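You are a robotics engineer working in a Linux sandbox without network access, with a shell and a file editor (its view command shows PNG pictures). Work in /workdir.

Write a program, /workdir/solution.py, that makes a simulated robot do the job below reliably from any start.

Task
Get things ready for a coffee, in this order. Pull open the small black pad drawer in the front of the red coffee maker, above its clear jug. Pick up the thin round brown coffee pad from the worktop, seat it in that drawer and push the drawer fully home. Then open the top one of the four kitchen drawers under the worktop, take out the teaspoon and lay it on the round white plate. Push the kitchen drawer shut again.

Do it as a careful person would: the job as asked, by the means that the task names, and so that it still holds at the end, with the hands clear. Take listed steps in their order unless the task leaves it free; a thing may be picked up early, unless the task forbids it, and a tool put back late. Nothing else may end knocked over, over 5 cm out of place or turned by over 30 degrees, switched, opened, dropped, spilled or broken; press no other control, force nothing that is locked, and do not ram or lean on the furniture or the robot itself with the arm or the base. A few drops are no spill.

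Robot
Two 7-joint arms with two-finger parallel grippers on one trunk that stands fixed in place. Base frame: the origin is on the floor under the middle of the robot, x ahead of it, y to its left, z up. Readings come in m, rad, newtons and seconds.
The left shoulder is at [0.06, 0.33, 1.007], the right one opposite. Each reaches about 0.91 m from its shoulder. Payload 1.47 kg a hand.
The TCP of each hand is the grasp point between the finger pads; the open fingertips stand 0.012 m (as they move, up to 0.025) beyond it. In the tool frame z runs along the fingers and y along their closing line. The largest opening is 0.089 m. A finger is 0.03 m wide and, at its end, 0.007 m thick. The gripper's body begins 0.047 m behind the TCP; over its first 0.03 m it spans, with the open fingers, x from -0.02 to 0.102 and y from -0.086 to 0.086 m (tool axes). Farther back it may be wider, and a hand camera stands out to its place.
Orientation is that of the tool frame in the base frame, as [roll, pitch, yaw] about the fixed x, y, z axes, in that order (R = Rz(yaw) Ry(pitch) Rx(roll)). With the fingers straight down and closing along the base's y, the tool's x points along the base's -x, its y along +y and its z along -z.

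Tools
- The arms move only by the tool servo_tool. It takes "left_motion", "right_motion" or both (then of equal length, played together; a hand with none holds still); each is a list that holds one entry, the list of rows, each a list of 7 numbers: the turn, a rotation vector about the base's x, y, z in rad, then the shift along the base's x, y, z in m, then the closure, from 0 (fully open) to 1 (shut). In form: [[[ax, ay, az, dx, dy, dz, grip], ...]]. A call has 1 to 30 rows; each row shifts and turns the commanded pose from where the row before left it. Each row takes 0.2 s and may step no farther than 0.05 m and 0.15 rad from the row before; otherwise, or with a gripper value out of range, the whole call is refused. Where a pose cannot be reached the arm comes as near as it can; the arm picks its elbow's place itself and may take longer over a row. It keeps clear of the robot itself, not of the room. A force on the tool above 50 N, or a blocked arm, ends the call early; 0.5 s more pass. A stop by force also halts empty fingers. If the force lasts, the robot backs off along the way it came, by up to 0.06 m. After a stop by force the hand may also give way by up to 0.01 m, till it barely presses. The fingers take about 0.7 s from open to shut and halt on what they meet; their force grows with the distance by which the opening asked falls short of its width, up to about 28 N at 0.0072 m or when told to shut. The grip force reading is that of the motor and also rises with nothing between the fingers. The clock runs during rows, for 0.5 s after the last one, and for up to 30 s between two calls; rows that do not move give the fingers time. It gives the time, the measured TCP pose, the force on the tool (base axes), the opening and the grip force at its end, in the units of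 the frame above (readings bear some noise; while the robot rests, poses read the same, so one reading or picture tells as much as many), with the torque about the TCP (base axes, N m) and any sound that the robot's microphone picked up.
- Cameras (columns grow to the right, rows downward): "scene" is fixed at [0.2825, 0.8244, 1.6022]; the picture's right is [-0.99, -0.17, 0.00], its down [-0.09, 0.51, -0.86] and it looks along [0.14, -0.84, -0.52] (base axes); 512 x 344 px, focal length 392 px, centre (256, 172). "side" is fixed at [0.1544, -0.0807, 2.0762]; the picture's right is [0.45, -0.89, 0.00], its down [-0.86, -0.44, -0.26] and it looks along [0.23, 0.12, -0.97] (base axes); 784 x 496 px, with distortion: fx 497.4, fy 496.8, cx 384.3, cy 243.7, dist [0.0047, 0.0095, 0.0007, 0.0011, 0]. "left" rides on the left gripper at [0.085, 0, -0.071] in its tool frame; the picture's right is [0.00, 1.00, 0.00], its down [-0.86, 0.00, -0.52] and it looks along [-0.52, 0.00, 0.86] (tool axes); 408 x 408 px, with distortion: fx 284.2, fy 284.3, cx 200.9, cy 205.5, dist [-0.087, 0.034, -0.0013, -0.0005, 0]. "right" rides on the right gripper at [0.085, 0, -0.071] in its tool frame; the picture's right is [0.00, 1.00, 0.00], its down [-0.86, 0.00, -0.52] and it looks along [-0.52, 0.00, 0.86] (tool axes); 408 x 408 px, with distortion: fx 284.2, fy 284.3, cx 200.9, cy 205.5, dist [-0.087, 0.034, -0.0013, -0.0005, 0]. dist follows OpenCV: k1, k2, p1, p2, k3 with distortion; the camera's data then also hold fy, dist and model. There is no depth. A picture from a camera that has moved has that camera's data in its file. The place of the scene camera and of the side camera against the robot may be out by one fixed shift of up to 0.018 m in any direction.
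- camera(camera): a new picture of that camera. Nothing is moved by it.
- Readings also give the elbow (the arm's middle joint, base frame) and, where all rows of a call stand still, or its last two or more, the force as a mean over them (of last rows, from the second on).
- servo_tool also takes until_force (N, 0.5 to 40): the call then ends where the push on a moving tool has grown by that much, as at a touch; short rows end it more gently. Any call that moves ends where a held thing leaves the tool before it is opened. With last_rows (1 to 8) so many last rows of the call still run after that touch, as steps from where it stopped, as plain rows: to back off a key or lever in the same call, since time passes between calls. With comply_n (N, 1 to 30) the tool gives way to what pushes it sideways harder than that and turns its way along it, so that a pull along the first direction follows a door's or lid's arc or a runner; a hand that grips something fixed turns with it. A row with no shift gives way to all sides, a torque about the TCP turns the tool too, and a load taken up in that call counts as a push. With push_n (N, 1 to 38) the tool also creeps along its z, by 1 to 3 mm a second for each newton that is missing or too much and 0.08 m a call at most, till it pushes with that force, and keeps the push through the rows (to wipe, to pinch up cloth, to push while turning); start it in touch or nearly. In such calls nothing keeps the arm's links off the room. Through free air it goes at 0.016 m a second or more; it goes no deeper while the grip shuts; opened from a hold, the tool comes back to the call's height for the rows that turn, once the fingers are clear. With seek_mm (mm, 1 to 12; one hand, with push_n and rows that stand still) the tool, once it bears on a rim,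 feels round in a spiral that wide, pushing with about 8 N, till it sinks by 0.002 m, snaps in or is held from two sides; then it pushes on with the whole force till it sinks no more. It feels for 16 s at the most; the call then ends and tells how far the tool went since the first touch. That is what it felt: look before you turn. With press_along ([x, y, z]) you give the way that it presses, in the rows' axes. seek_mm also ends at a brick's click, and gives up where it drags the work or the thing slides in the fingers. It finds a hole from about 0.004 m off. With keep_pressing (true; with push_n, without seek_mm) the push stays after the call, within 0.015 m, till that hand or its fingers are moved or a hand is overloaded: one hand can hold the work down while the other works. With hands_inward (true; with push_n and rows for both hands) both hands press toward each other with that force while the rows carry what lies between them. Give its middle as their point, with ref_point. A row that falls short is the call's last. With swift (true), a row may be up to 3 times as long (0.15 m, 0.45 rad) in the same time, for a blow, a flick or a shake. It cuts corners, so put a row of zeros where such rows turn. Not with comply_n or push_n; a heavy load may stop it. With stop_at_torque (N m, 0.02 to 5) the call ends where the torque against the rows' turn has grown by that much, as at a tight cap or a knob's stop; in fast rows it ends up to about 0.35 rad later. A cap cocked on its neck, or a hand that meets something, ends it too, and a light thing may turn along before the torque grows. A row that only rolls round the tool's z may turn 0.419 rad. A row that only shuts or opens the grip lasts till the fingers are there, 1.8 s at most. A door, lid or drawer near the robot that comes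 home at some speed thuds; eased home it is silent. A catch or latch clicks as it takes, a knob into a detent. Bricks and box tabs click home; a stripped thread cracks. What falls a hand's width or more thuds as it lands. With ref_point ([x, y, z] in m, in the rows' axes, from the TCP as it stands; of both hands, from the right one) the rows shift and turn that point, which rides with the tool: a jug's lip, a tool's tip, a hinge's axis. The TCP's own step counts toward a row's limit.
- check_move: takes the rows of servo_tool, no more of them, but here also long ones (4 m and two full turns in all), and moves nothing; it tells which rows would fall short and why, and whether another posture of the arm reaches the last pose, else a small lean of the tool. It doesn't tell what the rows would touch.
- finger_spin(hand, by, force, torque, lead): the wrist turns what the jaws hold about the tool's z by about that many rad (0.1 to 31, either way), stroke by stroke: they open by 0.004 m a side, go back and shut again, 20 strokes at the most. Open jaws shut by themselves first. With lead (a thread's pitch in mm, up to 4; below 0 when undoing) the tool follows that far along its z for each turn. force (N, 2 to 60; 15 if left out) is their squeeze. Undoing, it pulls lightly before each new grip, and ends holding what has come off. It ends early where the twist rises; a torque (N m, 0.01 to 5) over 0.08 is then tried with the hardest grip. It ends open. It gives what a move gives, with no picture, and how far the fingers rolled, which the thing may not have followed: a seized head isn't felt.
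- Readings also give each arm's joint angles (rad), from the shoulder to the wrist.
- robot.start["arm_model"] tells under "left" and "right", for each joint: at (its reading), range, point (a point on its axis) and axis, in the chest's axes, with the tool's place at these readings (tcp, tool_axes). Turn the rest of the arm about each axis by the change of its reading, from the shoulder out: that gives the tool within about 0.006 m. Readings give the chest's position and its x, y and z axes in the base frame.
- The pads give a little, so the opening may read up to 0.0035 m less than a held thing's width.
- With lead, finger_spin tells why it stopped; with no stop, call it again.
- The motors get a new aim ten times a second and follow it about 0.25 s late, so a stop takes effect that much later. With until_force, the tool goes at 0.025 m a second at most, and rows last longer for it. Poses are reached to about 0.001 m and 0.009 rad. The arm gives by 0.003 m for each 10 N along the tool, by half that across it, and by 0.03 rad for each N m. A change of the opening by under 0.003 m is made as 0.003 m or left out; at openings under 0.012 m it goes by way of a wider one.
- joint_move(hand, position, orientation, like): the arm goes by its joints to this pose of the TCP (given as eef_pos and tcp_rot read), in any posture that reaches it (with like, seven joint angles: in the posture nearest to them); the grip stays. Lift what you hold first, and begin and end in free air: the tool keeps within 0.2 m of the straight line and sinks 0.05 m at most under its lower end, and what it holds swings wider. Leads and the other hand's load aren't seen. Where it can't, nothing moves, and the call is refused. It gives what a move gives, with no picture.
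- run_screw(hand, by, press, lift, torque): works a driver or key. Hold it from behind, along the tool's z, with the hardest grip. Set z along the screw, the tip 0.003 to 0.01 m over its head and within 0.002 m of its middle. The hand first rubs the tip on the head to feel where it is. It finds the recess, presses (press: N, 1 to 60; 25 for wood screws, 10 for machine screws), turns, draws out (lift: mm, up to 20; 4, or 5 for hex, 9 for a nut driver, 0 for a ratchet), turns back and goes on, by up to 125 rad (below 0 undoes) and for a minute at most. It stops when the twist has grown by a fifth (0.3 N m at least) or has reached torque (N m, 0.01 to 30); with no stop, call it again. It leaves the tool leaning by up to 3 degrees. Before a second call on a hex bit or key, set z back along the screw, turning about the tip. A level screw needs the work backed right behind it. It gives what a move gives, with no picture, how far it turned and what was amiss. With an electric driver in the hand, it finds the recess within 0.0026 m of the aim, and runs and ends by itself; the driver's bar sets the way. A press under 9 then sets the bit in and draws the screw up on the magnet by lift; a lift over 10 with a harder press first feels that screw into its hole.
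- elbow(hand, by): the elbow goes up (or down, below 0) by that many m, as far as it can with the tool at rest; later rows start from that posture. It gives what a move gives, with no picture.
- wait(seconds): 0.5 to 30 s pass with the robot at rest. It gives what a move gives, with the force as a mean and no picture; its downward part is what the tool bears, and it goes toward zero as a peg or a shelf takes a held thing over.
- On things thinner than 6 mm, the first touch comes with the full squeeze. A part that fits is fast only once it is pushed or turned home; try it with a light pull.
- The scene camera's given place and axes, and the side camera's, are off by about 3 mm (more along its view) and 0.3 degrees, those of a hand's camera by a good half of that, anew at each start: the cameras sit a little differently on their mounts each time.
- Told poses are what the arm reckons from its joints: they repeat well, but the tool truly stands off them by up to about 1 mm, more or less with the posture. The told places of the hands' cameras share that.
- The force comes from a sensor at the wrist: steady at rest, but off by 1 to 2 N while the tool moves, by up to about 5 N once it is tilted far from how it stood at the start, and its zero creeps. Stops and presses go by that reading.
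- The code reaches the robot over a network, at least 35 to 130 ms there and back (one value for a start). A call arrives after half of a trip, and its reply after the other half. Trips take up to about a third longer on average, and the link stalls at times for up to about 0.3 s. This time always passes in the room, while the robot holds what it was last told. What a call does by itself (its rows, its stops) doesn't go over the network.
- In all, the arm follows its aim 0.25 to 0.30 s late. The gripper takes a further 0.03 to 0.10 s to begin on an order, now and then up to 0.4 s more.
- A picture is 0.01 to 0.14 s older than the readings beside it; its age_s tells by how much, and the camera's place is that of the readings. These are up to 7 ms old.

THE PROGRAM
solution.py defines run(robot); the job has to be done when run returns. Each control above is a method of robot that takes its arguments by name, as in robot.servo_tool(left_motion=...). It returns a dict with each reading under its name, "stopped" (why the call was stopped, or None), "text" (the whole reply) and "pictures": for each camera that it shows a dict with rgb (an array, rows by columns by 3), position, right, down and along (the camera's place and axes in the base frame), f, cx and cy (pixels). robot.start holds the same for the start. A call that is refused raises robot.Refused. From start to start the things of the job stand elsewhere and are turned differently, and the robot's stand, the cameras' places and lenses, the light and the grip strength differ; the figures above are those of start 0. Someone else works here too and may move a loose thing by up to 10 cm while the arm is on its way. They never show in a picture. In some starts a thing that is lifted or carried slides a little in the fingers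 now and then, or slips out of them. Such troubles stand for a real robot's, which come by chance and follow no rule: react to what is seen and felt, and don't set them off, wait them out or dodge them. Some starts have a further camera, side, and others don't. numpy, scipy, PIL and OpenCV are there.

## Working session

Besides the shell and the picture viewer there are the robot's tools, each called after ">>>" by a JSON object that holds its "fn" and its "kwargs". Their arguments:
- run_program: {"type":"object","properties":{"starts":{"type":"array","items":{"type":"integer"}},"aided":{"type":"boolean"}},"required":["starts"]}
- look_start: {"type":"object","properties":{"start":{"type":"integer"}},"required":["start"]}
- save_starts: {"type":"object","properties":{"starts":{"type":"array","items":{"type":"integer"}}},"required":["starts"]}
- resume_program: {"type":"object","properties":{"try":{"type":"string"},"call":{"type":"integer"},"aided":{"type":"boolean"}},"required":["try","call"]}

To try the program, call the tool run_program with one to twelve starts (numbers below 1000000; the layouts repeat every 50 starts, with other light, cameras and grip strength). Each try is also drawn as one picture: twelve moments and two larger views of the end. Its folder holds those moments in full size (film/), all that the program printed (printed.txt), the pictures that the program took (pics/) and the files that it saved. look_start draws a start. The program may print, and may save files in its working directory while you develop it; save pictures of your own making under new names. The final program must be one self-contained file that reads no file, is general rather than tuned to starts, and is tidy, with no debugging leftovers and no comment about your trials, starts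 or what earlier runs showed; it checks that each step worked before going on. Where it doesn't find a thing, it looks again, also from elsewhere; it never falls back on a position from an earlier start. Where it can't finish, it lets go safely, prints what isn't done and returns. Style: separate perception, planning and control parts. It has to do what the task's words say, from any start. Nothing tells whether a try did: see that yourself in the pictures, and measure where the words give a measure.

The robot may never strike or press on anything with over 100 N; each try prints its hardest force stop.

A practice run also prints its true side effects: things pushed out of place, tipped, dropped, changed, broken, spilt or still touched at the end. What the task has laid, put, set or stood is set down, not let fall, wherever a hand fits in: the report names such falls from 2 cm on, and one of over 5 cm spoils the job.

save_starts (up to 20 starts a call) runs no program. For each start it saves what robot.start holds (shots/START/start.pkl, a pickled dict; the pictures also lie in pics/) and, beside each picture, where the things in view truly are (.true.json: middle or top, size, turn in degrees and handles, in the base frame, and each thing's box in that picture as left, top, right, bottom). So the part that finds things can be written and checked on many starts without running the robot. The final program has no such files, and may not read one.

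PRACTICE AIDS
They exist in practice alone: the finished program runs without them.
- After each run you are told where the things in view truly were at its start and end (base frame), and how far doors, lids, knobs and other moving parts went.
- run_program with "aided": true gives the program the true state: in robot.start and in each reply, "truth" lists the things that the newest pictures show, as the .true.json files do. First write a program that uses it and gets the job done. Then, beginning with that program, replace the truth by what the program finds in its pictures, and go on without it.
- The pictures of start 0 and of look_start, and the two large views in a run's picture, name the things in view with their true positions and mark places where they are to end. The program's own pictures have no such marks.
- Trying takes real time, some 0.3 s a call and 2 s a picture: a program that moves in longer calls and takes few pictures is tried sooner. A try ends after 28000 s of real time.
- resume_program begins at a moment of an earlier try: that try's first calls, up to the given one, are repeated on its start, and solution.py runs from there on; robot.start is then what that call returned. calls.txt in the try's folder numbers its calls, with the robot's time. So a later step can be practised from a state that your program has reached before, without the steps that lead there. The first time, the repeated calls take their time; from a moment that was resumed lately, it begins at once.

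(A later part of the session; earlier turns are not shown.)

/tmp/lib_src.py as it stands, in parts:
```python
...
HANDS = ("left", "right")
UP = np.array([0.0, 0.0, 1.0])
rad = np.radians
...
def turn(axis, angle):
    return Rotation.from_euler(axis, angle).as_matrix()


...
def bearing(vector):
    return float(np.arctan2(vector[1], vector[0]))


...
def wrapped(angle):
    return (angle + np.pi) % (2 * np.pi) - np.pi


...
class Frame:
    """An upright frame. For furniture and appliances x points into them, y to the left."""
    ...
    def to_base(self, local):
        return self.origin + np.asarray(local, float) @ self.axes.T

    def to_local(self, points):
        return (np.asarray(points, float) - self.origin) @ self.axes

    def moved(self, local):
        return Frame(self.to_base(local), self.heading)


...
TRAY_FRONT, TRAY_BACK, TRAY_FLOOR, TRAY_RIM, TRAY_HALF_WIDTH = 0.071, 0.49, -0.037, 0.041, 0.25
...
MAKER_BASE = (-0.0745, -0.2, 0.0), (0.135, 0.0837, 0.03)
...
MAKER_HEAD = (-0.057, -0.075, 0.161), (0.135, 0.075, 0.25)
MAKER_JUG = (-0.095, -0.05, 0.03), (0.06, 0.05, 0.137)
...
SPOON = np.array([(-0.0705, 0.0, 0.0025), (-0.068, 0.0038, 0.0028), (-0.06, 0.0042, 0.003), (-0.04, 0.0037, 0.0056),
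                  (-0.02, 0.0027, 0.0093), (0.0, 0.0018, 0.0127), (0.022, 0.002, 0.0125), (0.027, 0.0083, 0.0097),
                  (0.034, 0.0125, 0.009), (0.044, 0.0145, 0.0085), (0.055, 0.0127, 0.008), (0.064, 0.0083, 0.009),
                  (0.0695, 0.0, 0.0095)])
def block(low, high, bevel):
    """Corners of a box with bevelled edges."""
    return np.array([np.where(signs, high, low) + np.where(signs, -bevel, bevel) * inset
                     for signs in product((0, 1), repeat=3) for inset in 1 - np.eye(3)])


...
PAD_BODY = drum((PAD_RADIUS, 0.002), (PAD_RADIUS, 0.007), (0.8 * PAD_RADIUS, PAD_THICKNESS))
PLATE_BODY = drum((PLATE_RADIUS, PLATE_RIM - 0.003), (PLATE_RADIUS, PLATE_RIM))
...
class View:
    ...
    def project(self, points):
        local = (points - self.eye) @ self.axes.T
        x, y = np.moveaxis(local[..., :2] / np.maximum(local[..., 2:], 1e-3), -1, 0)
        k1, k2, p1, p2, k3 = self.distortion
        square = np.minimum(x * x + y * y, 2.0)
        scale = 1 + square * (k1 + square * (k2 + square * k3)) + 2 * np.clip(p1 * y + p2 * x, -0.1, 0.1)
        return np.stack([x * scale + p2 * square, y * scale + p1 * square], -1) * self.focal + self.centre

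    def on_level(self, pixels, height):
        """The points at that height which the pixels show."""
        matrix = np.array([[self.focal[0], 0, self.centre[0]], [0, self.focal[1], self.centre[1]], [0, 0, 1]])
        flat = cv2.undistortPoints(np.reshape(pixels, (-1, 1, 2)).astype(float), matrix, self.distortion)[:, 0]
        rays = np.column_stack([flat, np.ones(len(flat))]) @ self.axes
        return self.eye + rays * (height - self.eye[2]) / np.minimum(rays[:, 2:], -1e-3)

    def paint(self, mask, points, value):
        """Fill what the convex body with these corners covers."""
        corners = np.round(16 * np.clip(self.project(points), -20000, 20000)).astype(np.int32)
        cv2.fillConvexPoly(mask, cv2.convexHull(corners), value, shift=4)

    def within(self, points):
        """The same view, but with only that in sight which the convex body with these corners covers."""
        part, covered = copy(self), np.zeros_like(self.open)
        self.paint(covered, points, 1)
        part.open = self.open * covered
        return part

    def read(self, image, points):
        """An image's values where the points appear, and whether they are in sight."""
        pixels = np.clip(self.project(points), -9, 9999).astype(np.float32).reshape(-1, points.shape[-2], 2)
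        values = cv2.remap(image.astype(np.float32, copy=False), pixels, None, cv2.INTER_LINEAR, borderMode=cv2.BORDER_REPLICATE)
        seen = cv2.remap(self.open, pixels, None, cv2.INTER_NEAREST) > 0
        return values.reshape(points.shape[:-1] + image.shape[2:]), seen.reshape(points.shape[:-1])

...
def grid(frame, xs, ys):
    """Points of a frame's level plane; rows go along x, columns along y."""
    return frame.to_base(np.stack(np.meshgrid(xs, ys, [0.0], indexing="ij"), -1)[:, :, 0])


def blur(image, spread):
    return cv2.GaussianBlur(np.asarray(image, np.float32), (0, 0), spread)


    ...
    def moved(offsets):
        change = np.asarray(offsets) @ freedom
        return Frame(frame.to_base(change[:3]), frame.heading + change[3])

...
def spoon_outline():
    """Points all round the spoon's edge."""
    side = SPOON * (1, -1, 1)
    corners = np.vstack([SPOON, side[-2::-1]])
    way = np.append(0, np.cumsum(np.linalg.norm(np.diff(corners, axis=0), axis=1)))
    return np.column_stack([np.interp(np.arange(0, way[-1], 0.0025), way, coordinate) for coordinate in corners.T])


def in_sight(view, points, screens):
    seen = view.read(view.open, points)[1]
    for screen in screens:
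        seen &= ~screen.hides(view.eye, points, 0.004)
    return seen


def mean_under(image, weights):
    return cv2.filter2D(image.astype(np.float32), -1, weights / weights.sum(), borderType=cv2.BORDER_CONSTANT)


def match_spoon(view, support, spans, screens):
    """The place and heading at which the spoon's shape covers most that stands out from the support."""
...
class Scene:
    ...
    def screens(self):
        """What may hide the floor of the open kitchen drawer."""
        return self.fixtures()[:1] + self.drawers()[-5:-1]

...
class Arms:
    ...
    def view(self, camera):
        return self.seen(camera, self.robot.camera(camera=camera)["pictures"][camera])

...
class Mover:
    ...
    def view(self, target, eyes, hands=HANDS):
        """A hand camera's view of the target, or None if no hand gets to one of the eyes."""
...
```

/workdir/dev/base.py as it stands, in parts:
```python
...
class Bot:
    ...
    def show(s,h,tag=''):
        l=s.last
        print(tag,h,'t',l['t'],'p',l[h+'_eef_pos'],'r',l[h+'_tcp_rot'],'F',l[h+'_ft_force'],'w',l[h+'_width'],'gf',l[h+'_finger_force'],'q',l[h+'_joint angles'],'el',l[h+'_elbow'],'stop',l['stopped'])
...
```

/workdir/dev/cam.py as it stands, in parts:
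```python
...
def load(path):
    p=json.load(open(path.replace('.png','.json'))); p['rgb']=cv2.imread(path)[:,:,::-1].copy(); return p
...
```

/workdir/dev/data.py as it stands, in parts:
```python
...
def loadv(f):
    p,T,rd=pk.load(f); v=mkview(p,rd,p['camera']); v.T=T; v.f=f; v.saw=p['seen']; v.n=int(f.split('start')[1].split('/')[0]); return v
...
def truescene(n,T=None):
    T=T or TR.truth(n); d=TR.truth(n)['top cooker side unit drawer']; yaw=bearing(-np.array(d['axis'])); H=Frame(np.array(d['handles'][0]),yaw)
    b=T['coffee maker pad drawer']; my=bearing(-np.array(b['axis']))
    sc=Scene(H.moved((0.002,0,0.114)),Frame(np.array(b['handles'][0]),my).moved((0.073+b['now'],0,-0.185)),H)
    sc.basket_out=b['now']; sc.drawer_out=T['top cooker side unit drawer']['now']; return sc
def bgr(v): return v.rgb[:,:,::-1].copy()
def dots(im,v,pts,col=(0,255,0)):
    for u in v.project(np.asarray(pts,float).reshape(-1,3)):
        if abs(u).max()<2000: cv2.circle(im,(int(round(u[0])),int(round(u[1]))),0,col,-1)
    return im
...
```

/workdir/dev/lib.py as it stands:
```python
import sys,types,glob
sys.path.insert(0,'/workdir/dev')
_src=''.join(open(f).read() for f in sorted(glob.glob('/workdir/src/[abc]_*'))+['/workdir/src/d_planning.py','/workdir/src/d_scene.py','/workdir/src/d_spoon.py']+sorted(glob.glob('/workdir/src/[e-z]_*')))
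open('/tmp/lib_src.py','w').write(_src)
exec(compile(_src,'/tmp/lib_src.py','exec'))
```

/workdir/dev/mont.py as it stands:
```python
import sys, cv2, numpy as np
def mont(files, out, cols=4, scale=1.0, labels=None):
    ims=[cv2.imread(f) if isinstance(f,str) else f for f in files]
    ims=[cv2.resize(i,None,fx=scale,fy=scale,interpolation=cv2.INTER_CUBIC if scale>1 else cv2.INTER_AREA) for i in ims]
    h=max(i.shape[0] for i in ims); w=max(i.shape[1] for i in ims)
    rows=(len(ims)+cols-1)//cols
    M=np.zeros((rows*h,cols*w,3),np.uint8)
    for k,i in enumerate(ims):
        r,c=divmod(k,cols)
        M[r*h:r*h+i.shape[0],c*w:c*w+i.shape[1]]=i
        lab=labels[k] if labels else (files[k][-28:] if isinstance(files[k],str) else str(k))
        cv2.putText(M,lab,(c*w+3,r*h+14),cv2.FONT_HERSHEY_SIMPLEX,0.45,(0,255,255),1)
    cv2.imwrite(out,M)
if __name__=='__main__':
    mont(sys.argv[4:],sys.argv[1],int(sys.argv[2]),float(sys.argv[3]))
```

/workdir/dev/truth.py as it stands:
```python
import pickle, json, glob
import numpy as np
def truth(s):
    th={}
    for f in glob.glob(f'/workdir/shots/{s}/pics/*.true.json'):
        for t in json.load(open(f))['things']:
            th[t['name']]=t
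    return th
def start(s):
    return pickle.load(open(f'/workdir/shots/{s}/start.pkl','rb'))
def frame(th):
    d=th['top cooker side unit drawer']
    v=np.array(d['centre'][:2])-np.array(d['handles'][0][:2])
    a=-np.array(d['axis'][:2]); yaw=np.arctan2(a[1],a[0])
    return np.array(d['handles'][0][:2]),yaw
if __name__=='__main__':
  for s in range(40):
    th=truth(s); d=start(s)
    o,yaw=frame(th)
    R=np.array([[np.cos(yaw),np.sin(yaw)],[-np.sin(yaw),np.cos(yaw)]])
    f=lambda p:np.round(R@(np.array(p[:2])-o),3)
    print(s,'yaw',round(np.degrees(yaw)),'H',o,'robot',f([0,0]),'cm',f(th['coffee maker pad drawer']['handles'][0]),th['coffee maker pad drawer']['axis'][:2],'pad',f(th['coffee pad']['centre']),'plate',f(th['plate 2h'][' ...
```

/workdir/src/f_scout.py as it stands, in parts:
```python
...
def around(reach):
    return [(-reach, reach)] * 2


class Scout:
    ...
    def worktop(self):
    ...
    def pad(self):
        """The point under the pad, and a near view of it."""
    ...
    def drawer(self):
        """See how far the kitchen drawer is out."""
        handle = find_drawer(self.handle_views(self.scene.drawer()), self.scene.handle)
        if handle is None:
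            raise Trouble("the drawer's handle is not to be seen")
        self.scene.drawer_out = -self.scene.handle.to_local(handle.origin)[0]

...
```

```bash
cd /workdir; for s in 10 11 12 15; do echo "=== $s"; awk '/INJECT .*spoon/{f=1} /STEP push the kit/{f=0} f{print}' runs/033_start$s/log.txt | grep -E "SPOON|PLAN|PLATE err.*\] \[|feel|w 0.0 |left the|carry_spoon|w 0.00" | cut -c1-115 | head -19; done; grep -h "ascend" runs/03[123]*/log.txt | grep -v "w 0.02" | awk '{print $14}' | tr '\n' ' '; python3 -c "
import sys; sys.path.insert(0,'dev'); import truth as T; print(T.truth(0)['coffee pad dish'])"
```

```text
=== 10
     carry_spoon r t 338.8 p [506, -136, 1034] F [0.0, 0.4, -0.5] w 0.0076 
     set_width r t 340.9 p [506, -136, 1034] F [-0.2, 0.3, -0.2] w 0.0 
  SPOON err ([229, 156, 142], -123) spoon [-123, -169, -28] yaw -55 tilt 176 out 351
  PLAN right Pinch [-0.012, -0.262, 0.0, 3.142, 0.0] 0.95 free 11 cpu 60
     feel r t 361.2 p [626, -171, 957] F [-0.6, 0.2, 0.3] w 0.0256 FELT
     set_width r t 362.5 p [627, -171, 959] F [0.3, 0.7, 2.7] w 0.0 
  SPOON err ([340, 185, 142], -27) spoon [-123, -169, -28] yaw -55 tilt 176 out 351
  SPOON err None spoon [-123, -169, -28] yaw -55 tilt 176 out 351
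  SPOON err ([2, -1, -9], -5) spoon [-123, -169, -28] yaw -55 tilt 176 out 351
  PLAN right Pinch [-0.012, 0.0, 0.0, 0.0, 0.0] 0.0 free 46 cpu 89
     feel r t 440.8 p [351, -66, 785] F [0.0, 0.3, 0.2] w 0.0256 FELT
     set_width r t 442.0 p [351, -66, 785] F [0.0, 0.2, 0.3] w 0.0072 
     ascend r t 444.7 p [350, -67, 839] F [-0.1, 0.2, -0.3] w 0.0 stopped in row 12 (right hand): the held thing le
  SPOON err ([3, -1, -9], -6) spoon [-128, -160, -28] yaw -60 tilt 176 out 351
  PLAN right Pinch [-0.012, 0.262, 0.0, 0.0, 0.0] 0.26 free 50 cpu 108
     feel r t 498.4 p [346, -56, 788] F [0.1, -0.3, 0.6] w 0.0256 FELT
     set_width r t 499.4 p [346, -56, 788] F [0.0, 0.1, 0.0] w 0.0072 
     ascend r t 508.7 p [344, -53, 980] F [0.0, 0.2, -0.4] w 0.0072 
     carry_spoon r t 513.1 p [594, -255, 1037] F [-0.3, 0.2, -0.4] w 0.0072 
=== 11
     carry_spoon r t 346.5 p [478, -123, 1038] F [-0.2, 0.3, -0.9] w 0.006 
     set_width r t 348.6 p [479, -124, 1038] F [0.1, 0.4, -0.6] w 0.0 
  SPOON err ([-81, 23, -7], -35) spoon [74, -259, 121] yaw -168 tilt 13 out 299
  PLAN right Pinch [-0.012, -0.262, 0.0, 3.142, 0.0] 1.04 free 10 cpu 45
     feel r t 382.0 p [597, -127, 958] F [-0.2, 0.3, 0.3] w 0.0259 FELT
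     set_width r t 383.0 p [597, -128, 959] F [-0.1, -1.3, 2.2] w 0.0 
  SPOON err ([-139, 105, -7], 86) spoon [74, -259, 121] yaw -168 tilt 13 out 299
  SPOON err ([-128, 147, -7], -130) spoon [74, -259, 121] yaw -168 tilt 13 out 299
  PLAN right Pinch [-0.028, -0.175, -0.14, 0.0, -0.209] 3.89 free 7 cpu 56
     feel r t 436.1 p [643, -257, 961] F [-0.4, 0.1, 0.0] w 0.0259 FELT
     feel r t 438.4 p [643, -257, 960] F [0.6, 0.0, 0.4] w 0.0127 FELT
     set_width r t 439.6 p [643, -258, 960] F [-0.4, -2.1, 0.2] w 0.0 
  SPOON err None spoon [74, -259, 121] yaw -168 tilt 13 out 299
=== 12
     carry_spoon r t 323.8 p [507, -140, 1037] F [0.6, 0.3, -0.3] w 0.0076 
     set_width r t 325.9 p [507, -139, 1037] F [0.4, 0.2, -0.3] w 0.0 
  SPOON err ([153, -20, 23], 173) spoon [-12, -282, 91] yaw -16 tilt 59 out 350
  PLAN right Pinch [-0.012, 0.0, 0.0, 0.0, 0.0] 0.85 free 10 cpu 56
     feel r t 353.3 p [619, -208, 954] F [0.2, 0.1, 0.5] w 0.0256 FELT
     set_width r t 354.5 p [619, -207, 956] F [-0.1, 0.9, 2.6] w 0.0 
  SPOON err ([239, 75, 24], -61) spoon [-11, -281, 90] yaw -27 tilt 61 out 350
  SPOON err None spoon [-12, -282, 91] yaw -18 tilt 59 out 350
  SPOON err None spoon [-11, -282, 90] yaw -19 tilt 61 out 351
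  SPOON err None spoon [-11, -282, 90] yaw -19 tilt 61 out 350
  SPOON err None spoon [-11, -282, 90] yaw -19 tilt 61 out 348
  SPOON err None spoon [-11, -282, 90] yaw -19 tilt 61 out 347
  SPOON err None spoon [-11, -282, 90] yaw -19 tilt 61 out 348
  SPOON err None spoon [-11, -282, 90] yaw -19 tilt 61 out 350
=== 15
     carry_spoon r t 291.5 p [486, -62, 1036] F [0.6, 0.0, 0.0] w 0.0071 
     set_width r t 293.4 p [486, -62, 1035] F [0.6, -0.1, 0.3] w 0.0 
  SPOON err ([-136, 165, 142], -161) spoon [-175, -211, -28] yaw -149 tilt 176 out 349
  PLAN right Pinch [-0.012, 0.0, 0.0, 0.0, 0.0] 0.75 free 10 cpu 48
     feel r t 323.2 p [497, -148, 953] F [0.8, -0.2, 0.9] w 0.0257 FELT
     set_width r t 324.2 p [498, -148, 956] F [0.2, 0.2, 5.5] w 0.0 
  SPOON err None spoon [-175, -211, -28] yaw -149 tilt 176 out 349
  SPOON err ([-6, 0, -9], 175) spoon [-175, -211, -28] yaw -149 tilt 176 out 349
  SPOON err ([-5, -2, -9], 177) spoon [-96, -211, -28] yaw -151 tilt 176 out 349
  PLAN left Pinch [0.005, -0.175, -0.279, 0.0, 0.0] 2.0 free 13 cpu 76
     feel l t 425.1 p [388, -56, 791] F [0.5, 0.5, 1.4] w 0.0257 FELT
     feel l t 427.3 p [388, -57, 789] F [0.4, 0.5, 1.4] w 0.0128 FELT
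     set_width l t 428.7 p [388, -57, 789] F [0.5, 0.4, 1.4] w 0.0071 
     ascend l t 437.8 p [388, -50, 982] F [0.5, 0.4, 0.9] w 0.0071 
     carry_spoon l t 441.6 p [562, -193, 1040] F [0.8, 0.4, 0.8] w 0.0071 
     feel l t 452.7 p [562, -192, 946] F [0.5, 1.1, 2.3] w 0.0032 FELT
  PLATE err [-2, 2, 0] [7, -6, 0]
0.0028 0.0029 0.0068 0.0068 0.0072 0.0 0.0076 0.0076 0.0071 0.0072 0.0067 0.0075 0.0069 0.0076 0.0 0.0072 0.006 0.0076 0.0071 0.0071 0.0071 Traceback (most recent call last):
  File "<string>", line 2, in <module>
    import sys; sys.path.insert(0,'dev'); import truth as T; print(T.truth(0)['coffee pad dish'])
                                                                   ~~~~~~~~~~^^^^^^^^^^^^^^^^^^^
KeyError: 'coffee pad dish'
```

```bash
cd /workdir/dev; cat > t.py <<'E'
from data import *
fs=[]
for s in (10,11,12,15):
    g=[f for f in sorted(glob.glob(f'/workdir/runs/033_start{s}/*_spoonnear.pkl')) if loadv(f).T['teaspoon']['centre'][2]>0.9][:2]; fs+=g
fs+=sorted(glob.glob('/workdir/runs/033_start13/*_pad.pkl'))[1:5]
mont([bgr(loadv(f)) for f in fs],'/workdir/view/a.png',4,0.8,labels=[f[-26:-4] for f in fs])
E
python3 t.py
```

```text
(no output)
```

View /workdir/view/a.png

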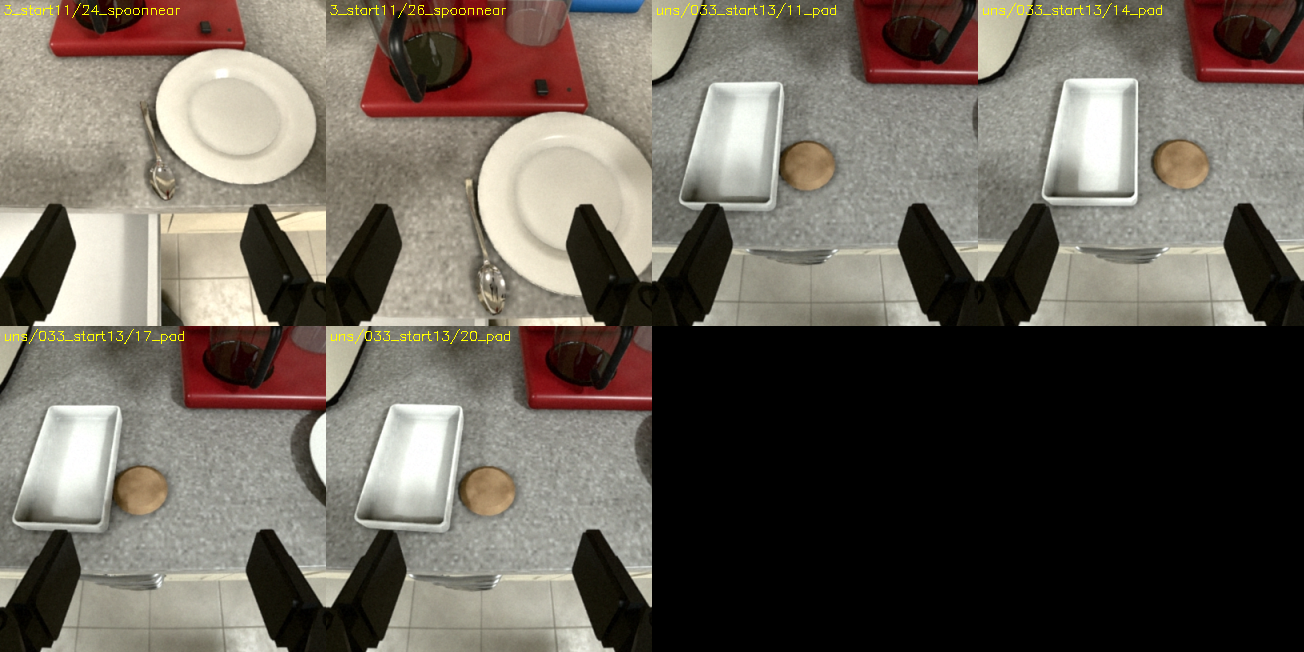

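```bash
cd /workdir/dev; cat > wt.py <<'E'
from data import *
import pickle,os
def kitchen_of(v):
    d=TR.truth(v.n%50)['top cooker side unit drawer']; return Frame(np.array(d['handles'][0]),bearing(-np.array(d['axis']))).moved((0.002,0,0.114))
def cases():
    pos,neg=[],[]
    for f in sorted(glob.glob('/workdir/runs/03[1-9]*/*.pkl')+glob.glob('/workdir/runs/04*/*.pkl')):
        if not any(k in f for k in('_plate.','_spoonnear','_pad.','_spoononworktop')): continue
        v=loadv(f)
        if v.cam not in HANDS: continue
        K=kitchen_of(v); c=v.on_level(np.array([[204,204]]),0.91)[0]
        if K.to_local(c)[0]<0.02: continue
        t=v.T.get('teaspoon'); P=np.array(v.T['plate 2h']['top'])
        if t and 'teaspoon' in v.saw and t['centre'][2]>0.9:
            if np.linalg.norm(np.array(t['centre'])-P)>0.08: pos.append(f)
        elif '_pad.' not in f or v.n%3==0: neg.append(f)
    return pos,neg
if __name__=='__main__':
    pos,neg=cases(); pickle.dump((pos,neg),open('/tmp/wt.pkl','wb')); print(len(pos),len(neg))
    ims=[]
    for f in pos[::max(1,len(pos)//8)][:8]:
        v=loadv(f); K=kitchen_of(v); t=v.T['teaspoon']; F=Frame(np.array(t['centre'])*(1,1,0)+(0,0,0.917),rad(t['yaw']))
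        pts=grid(F,np.arange(-0.1,0.1,0.0006),np.arange(-0.05,0.05,0.0006)); ims.append(v.read(v.rgb.astype(np.float32),pts)[0][...,::-1].astype(np.uint8))
    mont(ims,'/workdir/view/a.png',8,1.0,labels=[' ']*8)
E
python3 wt.py
```

```text
27 66
```

View /workdir/view/a.png

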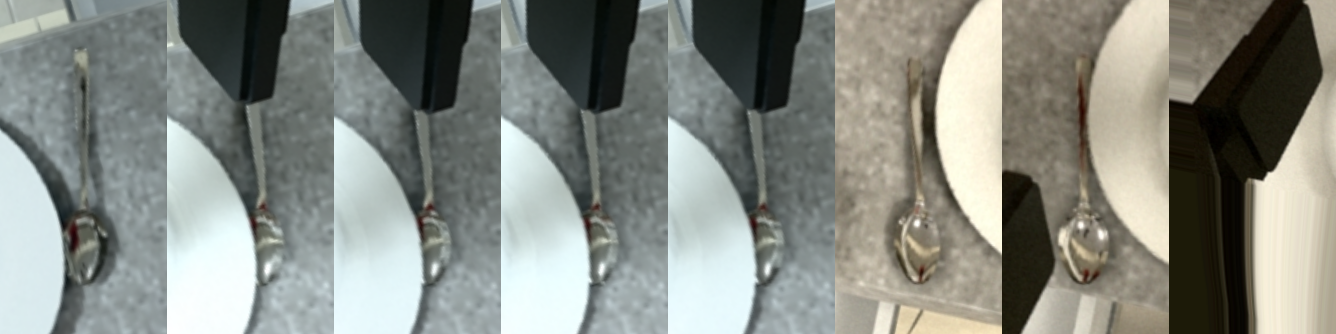

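```bash
cd /workdir/dev; cat > m2.py <<'E'
from wt import *
from scipy.signal import fftconvolve
P=dict(eps=2.5,floor=0.012,onward=0.4,mag=0.5,beside=0.5)
def match2(view, support, spans, screens, maps=False):
    step, reach = 0.001, 100
    points = grid(support.moved((0, 0, 0.007)), *(np.arange(low, high, step) for low, high in spans))
    seen = in_sight(view, points, screens)
    if seen.sum() < 400: return None
    values = view.read(blur(view.brightness, 0.5), points)[0]
    slope = np.dot(np.stack(np.gradient(values - blur(values, 2.5)), -1), (1, 1j))
    grain = P['eps'] * np.median(np.abs(slope[seen])) + P['floor']
    seen = ndimage.binary_erosion(seen, iterations=2)
    edges = seen * slope ** 2 / (np.abs(slope) ** 2 + grain ** 2)
    sharp = np.abs(edges) - np.median(np.abs(edges[seen])) * seen
    best = None; out=[]
    for heading in rad(np.arange(0, 360, 4)):
        x, y = np.tensordot(turn("z", -heading)[:2, :2], step * np.mgrid[-reach:reach + 1, -reach:reach + 1], 1)
        beyond = np.maximum(np.abs(y) - np.interp(x, SPOON[:, 0], SPOON[:, 1]), np.abs(x) - SPOON[-1, 0])
        lengthwise = -(edges * np.exp(-2j * heading)).real
        handle = mean_under(lengthwise, (beyond < 0.0015) & (x < 0.022))
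        bowl = mean_under(sharp, (beyond < 0.0015) & (x > 0.026))
        beside = mean_under(sharp, (beyond > 0.005) & (beyond < 0.012))
        onward = np.maximum(*(mean_under(lengthwise, (np.abs(y) < 0.004) & (np.abs(x - end) < 0.01)) for end in (-0.087, 0.087)))
        scores = 0.3 * handle + 0.3 * bowl + 0.8 * np.minimum(handle, bowl) - P['beside']*beside - P['onward'] * np.maximum(onward,0)
        out.append(scores)
        if best is None or scores.max() > best[0]:
            best = scores.max(), Frame(points[np.unravel_index(scores.argmax(), scores.shape)] - 0.007 * UP, support.heading + heading)
    return (best,points,np.max(out,0)) if maps else best
def masked(v):
    w=copy(v); w.open=v.open.copy(); Pl=Frame(np.array(v.T['plate 2h']['top'])*(1,1,0)+(0,0,0.91),0)
    w.paint(w.open,Pl.to_base(PLATE_BODY*(1.02,1.02,1)),0); return w
def run(f,m=match2,mask=True):
    v=loadv(f); K=kitchen_of(v); c=K.to_local(v.on_level(np.array([[204,180]]),0.91)[0]); S=K.moved((0,c[1],0))
    return v,S,m(masked(v) if mask else v,S,[(0.004,0.25),(-0.2,0.2)],[])
if __name__=='__main__':
    pos,neg=pickle.load(open('/tmp/wt.pkl','rb')); t0=time.time()
    for f in pos[::2]:
        v,S,r=run(f); t=v.T['teaspoon']; T=Frame(np.array(t['centre']),rad(t['yaw'])); vis=v.read(v.open,T.to_base(spoon_outline()))[1].mean()
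        o=run(f,match_spoon)[2]
        print(f[-26:],'vis %.2f'%vis,*[(round(float(r[0]),2),np.round(1000*T.to_local(r[1].origin))[:2].tolist(),round(np.degrees(wrapped(r[1].heading-T.heading)))) for r in (r,o)])
    print(time.time()-t0)
    print(np.sort(np.round([(run(f)[2] or [0])[0] for f in neg[::2]],2)))
    print(np.sort(np.round([(run(f,match_spoon)[2] or [0])[0] for f in neg[::2]],2)))
E
python3 m2.py
```

```text
s/032_start57/22_plate.pkl vis 1.00 (0.48, [1.0, 3.0], 4) (0.26, [-0.0, 4.0], 4)
2_start57/24_spoonnear.pkl vis 1.00 (0.48, [2.0, 3.0], 4) (0.27, [1.0, 4.0], 4)
s/032_start57/26_plate.pkl vis 0.71 (0.27, [143.0, 24.0], -80) (0.23, [150.0, 14.0], -68)
s/032_start57/32_plate.pkl vis 0.69 (0.27, [70.0, 8.0], 168) (0.26, [151.0, 14.0], -68)
s/032_start57/43_plate.pkl vis 0.71 (0.27, [70.0, 7.0], 168) (0.25, [125.0, -13.0], -24)
s/032_start57/54_plate.pkl vis 0.71 (0.28, [142.0, 29.0], -80) (0.22, [149.0, 16.0], -68)
s/032_start57/64_plate.pkl vis 0.69 (0.27, [140.0, 42.0], 108) (0.25, [150.0, 14.0], -68)
s/033_start11/23_plate.pkl vis 0.82 (0.38, [-2.0, -0.0], 4) (0.21, [-151.0, 10.0], 76)
s/033_start11/25_plate.pkl vis 0.84 (0.33, [-152.0, 0.0], 80) (0.26, [-151.0, 7.0], 76)
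s/033_start11/27_plate.pkl vis 0.89 (0.34, [-0.0, -2.0], 4) (0.23, [-152.0, 4.0], 76)
s/033_start11/29_plate.pkl vis 0.87 (0.32, [-153.0, 4.0], 80) (0.22, [-152.0, 11.0], 76)
s/033_start11/35_plate.pkl vis 0.89 (0.29, [-0.0, -2.0], 4) (0.24, [-152.0, 10.0], 76)
s/033_start11/45_plate.pkl vis 0.89 (0.32, [1.0, -3.0], 4) (0.22, [-153.0, 8.0], 76)
s/033_start11/55_plate.pkl vis 0.89 (0.29, [-152.0, 3.0], 80) (0.24, [-153.0, 8.0], 76)
47.32083606719971
[0.25 0.26 0.26 0.26 0.26 0.26 0.26 0.27 0.27 0.27 0.27 0.28 0.28 0.28 0.29 0.29 0.29 0.29 0.3  0.3  0.3  0.31 0.31 0.32 0.33 0.34 0.35 0.36 0.37 0.38 0.39 0.4  0.43]
[0.08 0.11 0.17 0.18 0.19 0.19 0.2  0.21 0.21 0.22 0.22 0.23 0.23 0.24 0.24 0.25 0.25 0.26 0.26 0.26 0.26 0.26 0.27 0.27 0.29 0.29 0.29 0.33 0.35 0.37 0.37 0.39 0.4 ]
```

```bash
cd /workdir/dev; cat > t.py <<'E'
import m2
from m2 import *
def masked(v):
    w=copy(v); w.open=v.open.copy(); Pl=Frame(np.array(v.T['plate 2h']['top'])*(1,1,0)+(0,0,0.91),0)
    w.paint(w.open,Pl.to_base(PLATE_BODY*(1.02,1.02,1)),0)
    M=truescene(v.n%50).maker
    for part in (MAKER_BASE,MAKER_JUG,MAKER_HEAD): w.paint(w.open,M.to_base(block(np.subtract(part[0],0.005),np.add(part[1],0.005),0)),0)
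    return w
m2.masked=masked
pos,neg=pickle.load(open('/tmp/wt.pkl','rb'))
for f in pos[::2]:
    v,S,r=run(f); t=v.T['teaspoon']; T=Frame(np.array(t['centre']),rad(t['yaw']))
    print(f[-16:],(round(float(r[0]),2),np.round(1000*T.to_local(r[1].origin))[:2].tolist(),round(np.degrees(wrapped(r[1].heading-T.heading)))),end=' ')
R=sorted([run(f) for f in neg[::2]],key=lambda r:-r[2][0])
print(np.round([r[2][0] for r in R],2))
mont([dots(bgr(v),v,r[1].to_base(spoon_outline())) for v,S,r in R[:24:3]],'/workdir/view/a.png',4,0.8,labels=['%.2f'%r[0] for v,S,r in R[:24:3]])
E
python3 t.py
```

```text
t57/22_plate.pkl (0.47, [1.0, 3.0], 4) 24_spoonnear.pkl (0.48, [2.0, 3.0], 4) t57/26_plate.pkl (0.27, [71.0, 7.0], 164) t57/32_plate.pkl (0.27, [76.0, 5.0], 164) t57/43_plate.pkl (0.28, [70.0, 7.0], 164) t57/54_plate.pkl (0.28, [70.0, 7.0], 164) t57/64_plate.pkl (0.26, [4.0, 5.0], 8) t11/23_plate.pkl (0.38, [-2.0, -0.0], 4) t11/25_plate.pkl (0.33, [-0.0, -2.0], 4) t11/27_plate.pkl (0.35, [-0.0, -2.0], 4) t11/29_plate.pkl (0.28, [-1.0, -3.0], 4) t11/35_plate.pkl (0.29, [-0.0, -2.0], 4) t11/45_plate.pkl (0.32, [1.0, -3.0], 4) t11/55_plate.pkl (0.29, [-0.0, -2.0], 4) [0.44 0.42 0.34 0.34 0.27 0.21 0.2  0.18 0.17 0.17 0.16 0.15 0.14 0.14 0.14 0.13 0.13 0.13 0.12 0.11 0.11 0.11 0.1  0.1  0.1  0.09 0.08 0.08 0.08 0.07 0.06 0.06 0.05]
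```

View /workdir/view/a.png

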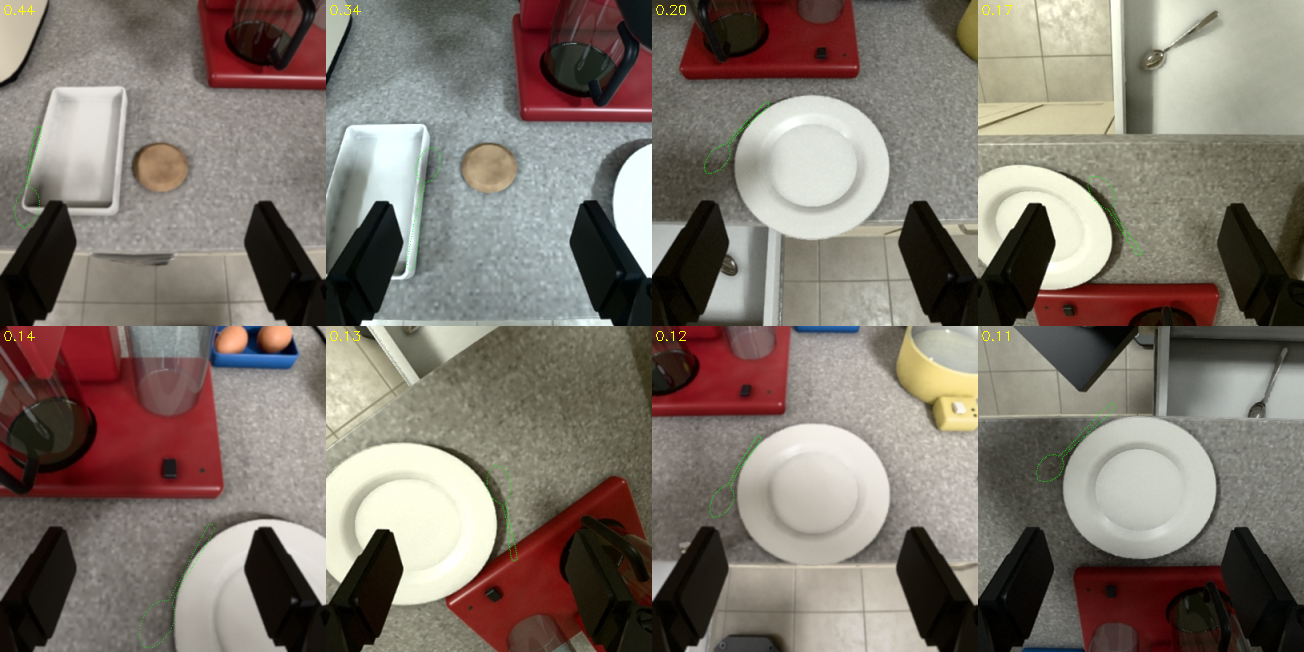

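```bash
cd /workdir/dev; cat > m3.py <<'E'
from wt import *
def large_things(view, points):
    """Which points of a fine level grid over the worktop are covered by large white or red things."""
    colour, seen = view.read(blur(view.colour, 1.0), points)
    colour -= np.median(colour[seen], axis=0)
    taken = np.zeros(seen.shape, np.uint8)
    for marked in (colour.min(axis=-1) > 0.27, colour[..., 0] - colour[..., 1] > 0.6):
        marked = ndimage.binary_opening(marked & seen, iterations=1)
        for contour in cv2.findContours(marked.astype(np.uint8), cv2.RETR_EXTERNAL, cv2.CHAIN_APPROX_SIMPLE)[0]:
            if cv2.contourArea(hull := cv2.convexHull(contour)) > 400:
                cv2.fillConvexPoly(taken, hull, 1)
    return taken > 0
if __name__=='__main__':
    pos,neg=pickle.load(open('/tmp/wt.pkl','rb')); ims=[]
    for f in pos[::5]+neg[::2]+sorted(glob.glob('/workdir/runs/033_start13/*_pad.pkl'))[1:4]:
        v=loadv(f); K=kitchen_of(v); c=K.to_local(v.on_level(np.array([[204,180]]),0.91)[0]); S=K.moved((0,c[1],0.007))
        pts=grid(S,np.arange(0.004,0.25,0.0015),np.arange(-0.18,0.18,0.0015)); im,seen=v.read(v.rgb.astype(np.float32),pts); im=(im*seen[...,None])[...,::-1].astype(np.uint8).copy()
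        cv2.drawContours(im,cv2.findContours(large_things(v,pts).astype(np.uint8),0,1)[0],-1,(0,255,0),1); ims.append(im)
    mont(ims,'/workdir/view/a.png',7,0.8,labels=[' ']*99)
E
python3 m3.py
```

```text
(no output)
```

View /workdir/view/a.png

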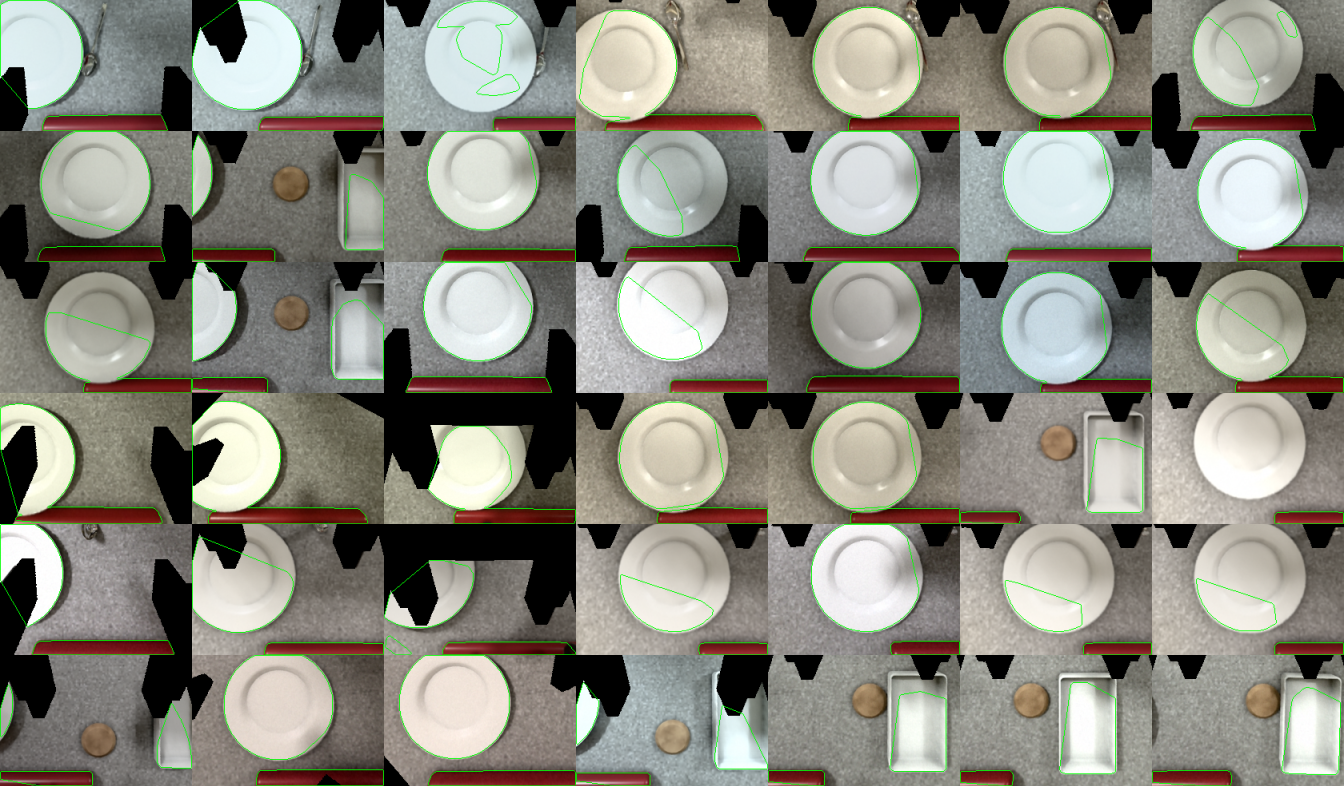

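```bash
cd /workdir/dev; cat > m2.py <<'E'
from wt import *
def match2(view, support, spans, screens):
    step, reach = 0.0012, 82
    points = grid(support.moved((0, 0, 0.007)), *(np.arange(low, high, step) for low, high in spans))
    seen = ndimage.binary_erosion(in_sight(view, points, screens), iterations=2)
    if seen.sum() < 400: return None
    nearest = tuple(ndimage.distance_transform_edt(~seen, return_distances=False, return_indices=True))
    values = view.read(blur(view.brightness, 0.5), points)[0][nearest]
    slopes = np.dot(np.stack(np.gradient(values - blur(values, 2.5)), -1), (1, 1j))
    grain = 2.5 * np.median(np.abs(slopes[seen])) + FL
    edges = seen * slopes ** 2 / (np.abs(slopes) ** 2 + grain ** 2)
    sharp = np.abs(edges) - np.median(np.abs(edges[seen])) * seen
    best = None
    for heading in rad(np.arange(0, 360, 4)):
        x, y = np.tensordot(turn("z", -heading)[:2, :2], step * np.mgrid[-reach:reach + 1, -reach:reach + 1], 1)
        beyond = np.maximum(np.abs(y) - np.interp(x, SPOON[:, 0], SPOON[:, 1]), np.abs(x) - SPOON[-1, 0])
        lengthwise = -(edges * np.exp(-2j * heading)).real
        handle = mean_under(lengthwise, (beyond < 0.0015) & (x < 0.022))
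        left, right = (mean_under(sharp, (beyond < 0.0015) & (x > 0.026) & (side * y > 0.004)) for side in (1, -1))
        beside = mean_under(sharp, (beyond > 0.005) & (beyond < 0.012))
        onward = np.maximum(*(mean_under(lengthwise, (np.abs(y) < 0.004) & (np.abs(x - end) < 0.01)) for end in (-0.087, 0.087)))
        scores = 0.3 * handle + 0.15 * (left + right) + 0.8 * np.min([handle, left, right], axis=0) - 0.7 * beside - 0.4 * np.maximum(onward, 0)
        if best is None or scores.max() > best[0]:
            best = scores.max(), Frame(points[np.unravel_index(scores.argmax(), scores.shape)] - 0.007 * UP, support.heading + heading)
    return best
FL=0.012
def masked(v):
    w=copy(v); w.open=v.open.copy(); Pl=Frame(np.array(v.T['plate 2h']['top'])*(1,1,0)+(0,0,0.91),0)
    w.paint(w.open,Pl.to_base(PLATE_BODY*(1.02,1.02,1)),0)
    M=truescene(v.n%50).maker
    for part in (MAKER_BASE,MAKER_JUG,MAKER_HEAD): w.paint(w.open,M.to_base(block(np.subtract(part[0],0.005),np.add(part[1],0.005),0)),0)
    return w
def run(f,m=match2):
    v=loadv(f); K=kitchen_of(v); c=K.to_local(v.on_level(np.array([[204,180]]),0.91)[0]); S=K.moved((0,c[1],0))
    return v,S,m(masked(v),S,[(0.004,0.25),(-0.2,0.2)],[])
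def err(v,r):
    t=v.T['teaspoon']; T=Frame(np.array(t['centre']),rad(t['yaw']))
    return (round(float(r[0]),2),*np.round(1000*T.to_local(r[1].origin))[:2].astype(int).tolist(),round(np.degrees(wrapped(r[1].heading-T.heading))))
if __name__=='__main__':
    pos,neg=pickle.load(open('/tmp/wt.pkl','rb')); t0=time.time()
    for f in pos[::2]:
        v,S,r=run(f); print(err(v,r),end=' ')
    print(time.time()-t0)
    print(np.sort(np.round([(run(f)[2] or [0])[0] for f in neg[::2]],2)))
E
python3 m2.py
cat > t.py <<'E'
from m2 import *
import random
random.seed(1)
fs=[f for f in sorted(glob.glob('/workdir/runs/0[23][0-9]*/*.pkl')) if 'spoonnear' in f or 'spoonindrawer' in f or '_plate.' in f]; random.shuffle(fs)
cnt=Counter(); res={}
for f in fs:
    kind=f.split('_')[-1][:-4]
    try: v=loadv(f)
    except Exception: continue
    t=v.T.get('teaspoon')
    if not t or v.cam not in HANDS or v.saw is None: continue
    sc=truescene(v.n%50,v.T); c=np.array(t['centre']); T=Frame(c,rad(t['yaw']))
    if kind=='plate':
        P=Frame(np.array(v.T['plate 2h']['top']),sc.kitchen.heading); has=np.linalg.norm(c-P.origin)<0.05
        args=(v.within(P.to_base(PLATE_BODY*(0.95,0.95,1))),P,around(0.15),[])
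    else:
        if c[2]>0.85 or c[2]<0.7: continue
        floor=sc.handle.moved(TRAY_FLOOR*UP); x,y,_=sc.drawer().to_local(floor.origin)
        vis=in_sight(v,Frame(c-0.007*UP,T.heading).to_base(spoon_outline()),sc.screens()).mean(); has=vis>0.85
        if 0.02<vis<=0.85: continue
        args=(v,floor,[(TRAY_FRONT-x+0.005,min(TRAY_BACK-x-0.005,0.25)),(-0.245,0.245)],sc.screens())
    key=(kind,has,v.n)
    if cnt[key]>=1 or sum(n for k,n in cnt.items() if k[:2]==key[:2])>=18: continue
    cnt[key]+=1
    a,b=match2(*args),match_spoon(*args)
    if a and b: res.setdefault(key[:2],[]).append((err(v,a),err(v,b)))
for k,r in res.items():
    for i,name in enumerate(('new','old')):
        a=np.array([x[i] for x in r]); bad=(np.abs(a[:,1:3]).max(1)>12)|(np.abs(a[:,3])>10)
        print(k,name,len(a),'score',np.percentile(a[:,0],[0,15,50,85,100]).round(2),*(('bad',a[bad].tolist(),'rms',np.sqrt((a[~bad,1:]**2).mean(0)).round(1)) if k[1] else ()))
E
timeout 560 python3 t.py
```

```text
(0.43, 1, 3, 4) (0.45, 2, 3, 4) (0.23, 6, 6, 8) (0.23, 6, 6, 8) (0.23, 9, 6, 8) (0.21, 71, 7, 164) (0.24, -1, 5, 8) (0.3, 1, 0, 8) (0.23, 2, -1, 8) (0.28, 2, -2, 4) (0.18, 0, -3, 4) (0.22, 2, -2, 4) (0.23, 2, -2, 4) (0.22, 2, -2, 4) 28.554182291030884
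[0.04 0.05 0.05 0.05 0.06 0.06 0.06 0.06 0.07 0.07 0.07 0.07 0.08 0.1  0.1  0.1  0.1  0.1  0.1  0.11 0.11 0.11 0.11 0.12 0.12 0.15 0.16 0.21 0.24 0.26 0.28 0.36 0.44]
('spoonnear', np.True_) new 16 score [0.58 0.6  0.69 0.82 0.87] bad [] rms [2.2 1.9 2.8]
('spoonnear', np.True_) old 16 score [0.23 0.33 0.54 0.6  0.63] bad [[0.31, 0.0, -1.0, -175.0], [0.23, -8.0, 1.0, 173.0]] rms [3.3 1.5 3.3]
('spoonindrawer', np.True_) new 13 score [0.66 0.68 0.71 0.78 0.92] bad [] rms [2.3 2.4 2.3]
('spoonindrawer', np.True_) old 13 score [0.26 0.33 0.5  0.6  0.63] bad [[0.36, 3.0, 1.0, 179.0], [0.26, -4.0, 1.0, -172.0]] rms [3.5 2.3 2.7]
('plate', np.False_) new 14 score [0.12 0.14 0.17 0.21 0.24]
('plate', np.False_) old 14 score [0.01 0.06 0.12 0.15 0.17]
('plate', np.True_) new 14 score [0.54 0.72 0.78 0.87 0.94] bad [] rms [2.3 3.  2. ]
('plate', np.True_) old 14 score [0.5  0.52 0.55 0.6  0.64] bad [] rms [2.8 2.8 1.9]
('spoonindrawer', np.False_) new 1 score [0.36 0.36 0.36 0.36 0.36]
('spoonindrawer', np.False_) old 1 score [0.03 0.03 0.03 0.03 0.03]
```

```bash
cd /workdir/dev; cat > m3.py <<'E'
from wt import *
def find_rims(view, worktop, pad):
    """Points on the rims of whatever stands near the pad, from the long sharp edges that they show."""
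    x = worktop.to_local(pad)[0]
    points = grid(Frame(pad + 0.02 * UP, worktop.heading), np.arange(max(0.02 - x, -0.12), 0.12, 0.002), np.arange(-0.12, 0.12, 0.002))
    values, seen = view.read(blur(view.brightness, 1.0), points)
    itself = np.zeros_like(view.open); view.paint(itself, pad + PAD_BODY * (1.2, 1.2, 1), 1)
    seen = ndimage.binary_erosion(seen, iterations=3) & (view.read(itself, points)[0] == 0)
    slopes = np.dot(np.stack(np.gradient(values), -1), (1, 1j)) * seen
    steep = np.hypot(blur((slopes ** 2).real, 1.5), blur((slopes ** 2).imag, 1.5)) ** 0.5
    labels, _ = ndimage.label(np.minimum(steep, np.abs(slopes)) > TH, np.ones((3, 3)))
    return points[(labels > 0) & (np.bincount(labels.ravel())[labels] > 25)]
TH=0.05
if __name__=='__main__':
    fs=sorted(glob.glob('/workdir/runs/0[23][0-9]*/08_pad.pkl')); seenn=set(); ims=[]
    fs=[f for f in fs if not (f.split('start')[1] in seenn or seenn.add(f.split('start')[1]))]
    for f in fs[:25]+sorted(glob.glob('/workdir/runs/033_start13/*_pad.pkl'))[1:4]:
        v=loadv(f); K=kitchen_of(v); pad=np.array(v.T['coffee pad']['centre'])*(1,1,0)+(0,0,0.91)
        im=dots(bgr(v),v,find_rims(v,K,pad)); u=v.project(pad).astype(int); im=cv2.copyMakeBorder(im,120,120,120,120,0)
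        ims.append(im[u[1]+20:u[1]+220,u[0]:u[0]+240])
    mont(ims,'/workdir/view/a.png',7,0.8,labels=[' ']*99)
E
python3 m3.py
```

```text
(no output)
```

View /workdir/view/a.png

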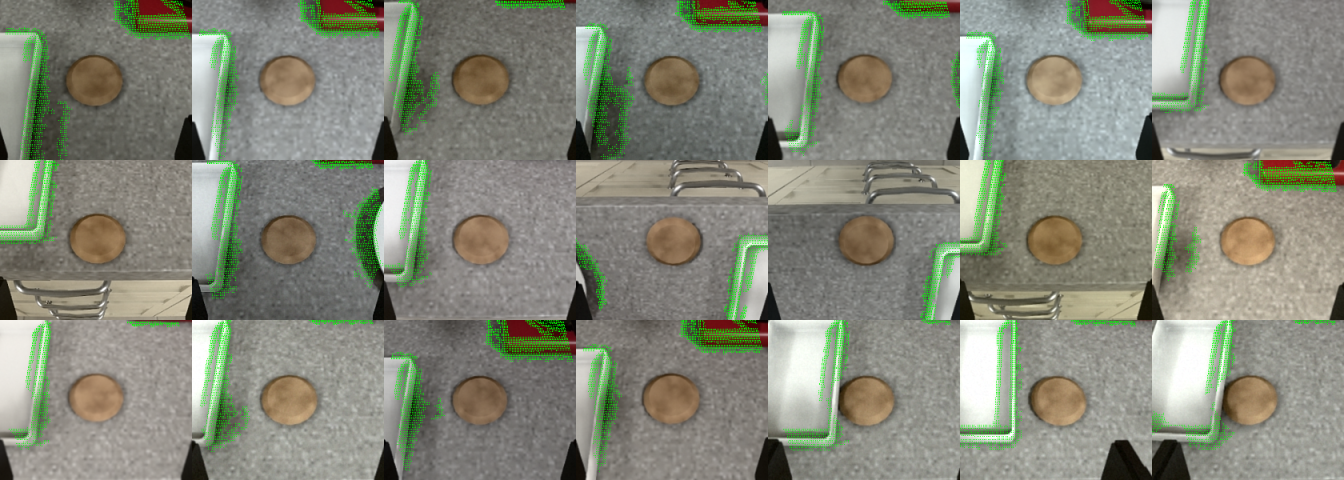

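```bash
cd /workdir/dev; python3 - <<'E'
s=open('m3.py').read()
a=s.index('    x = worktop'); b=s.index("TH=0.05")
s=s[:a]+'''    usable = ndimage.binary_erosion(view.open, iterations=4).astype(np.uint8)
    view.paint(usable, pad + PAD_BODY * (1.2, 1.2, 1), 0)
    detail = blur(view.brightness, 1.3) - blur(view.brightness, 3.0)
    edges = cv2.Canny(np.clip(128 + 400 * detail, 0, 255).astype(np.uint8), 50, 100, L2gradient=True) * usable
    labels, _ = ndimage.label(edges, np.ones((3, 3)))
    pixels = np.argwhere((labels > 0) & (np.bincount(labels.ravel())[labels] > 25))[:, ::-1]
    points = view.on_level(pixels, pad[2] + 0.02) if len(pixels) else np.zeros((0, 3))
    return points[(worktop.to_local(points)[:, 0] > 0.005) & (np.linalg.norm(points - pad, axis=1) < 0.13)]
'''+s[b:]
open('m3.py','w').write(s)
E
python3 m3.py
```

```text
(no output)
```

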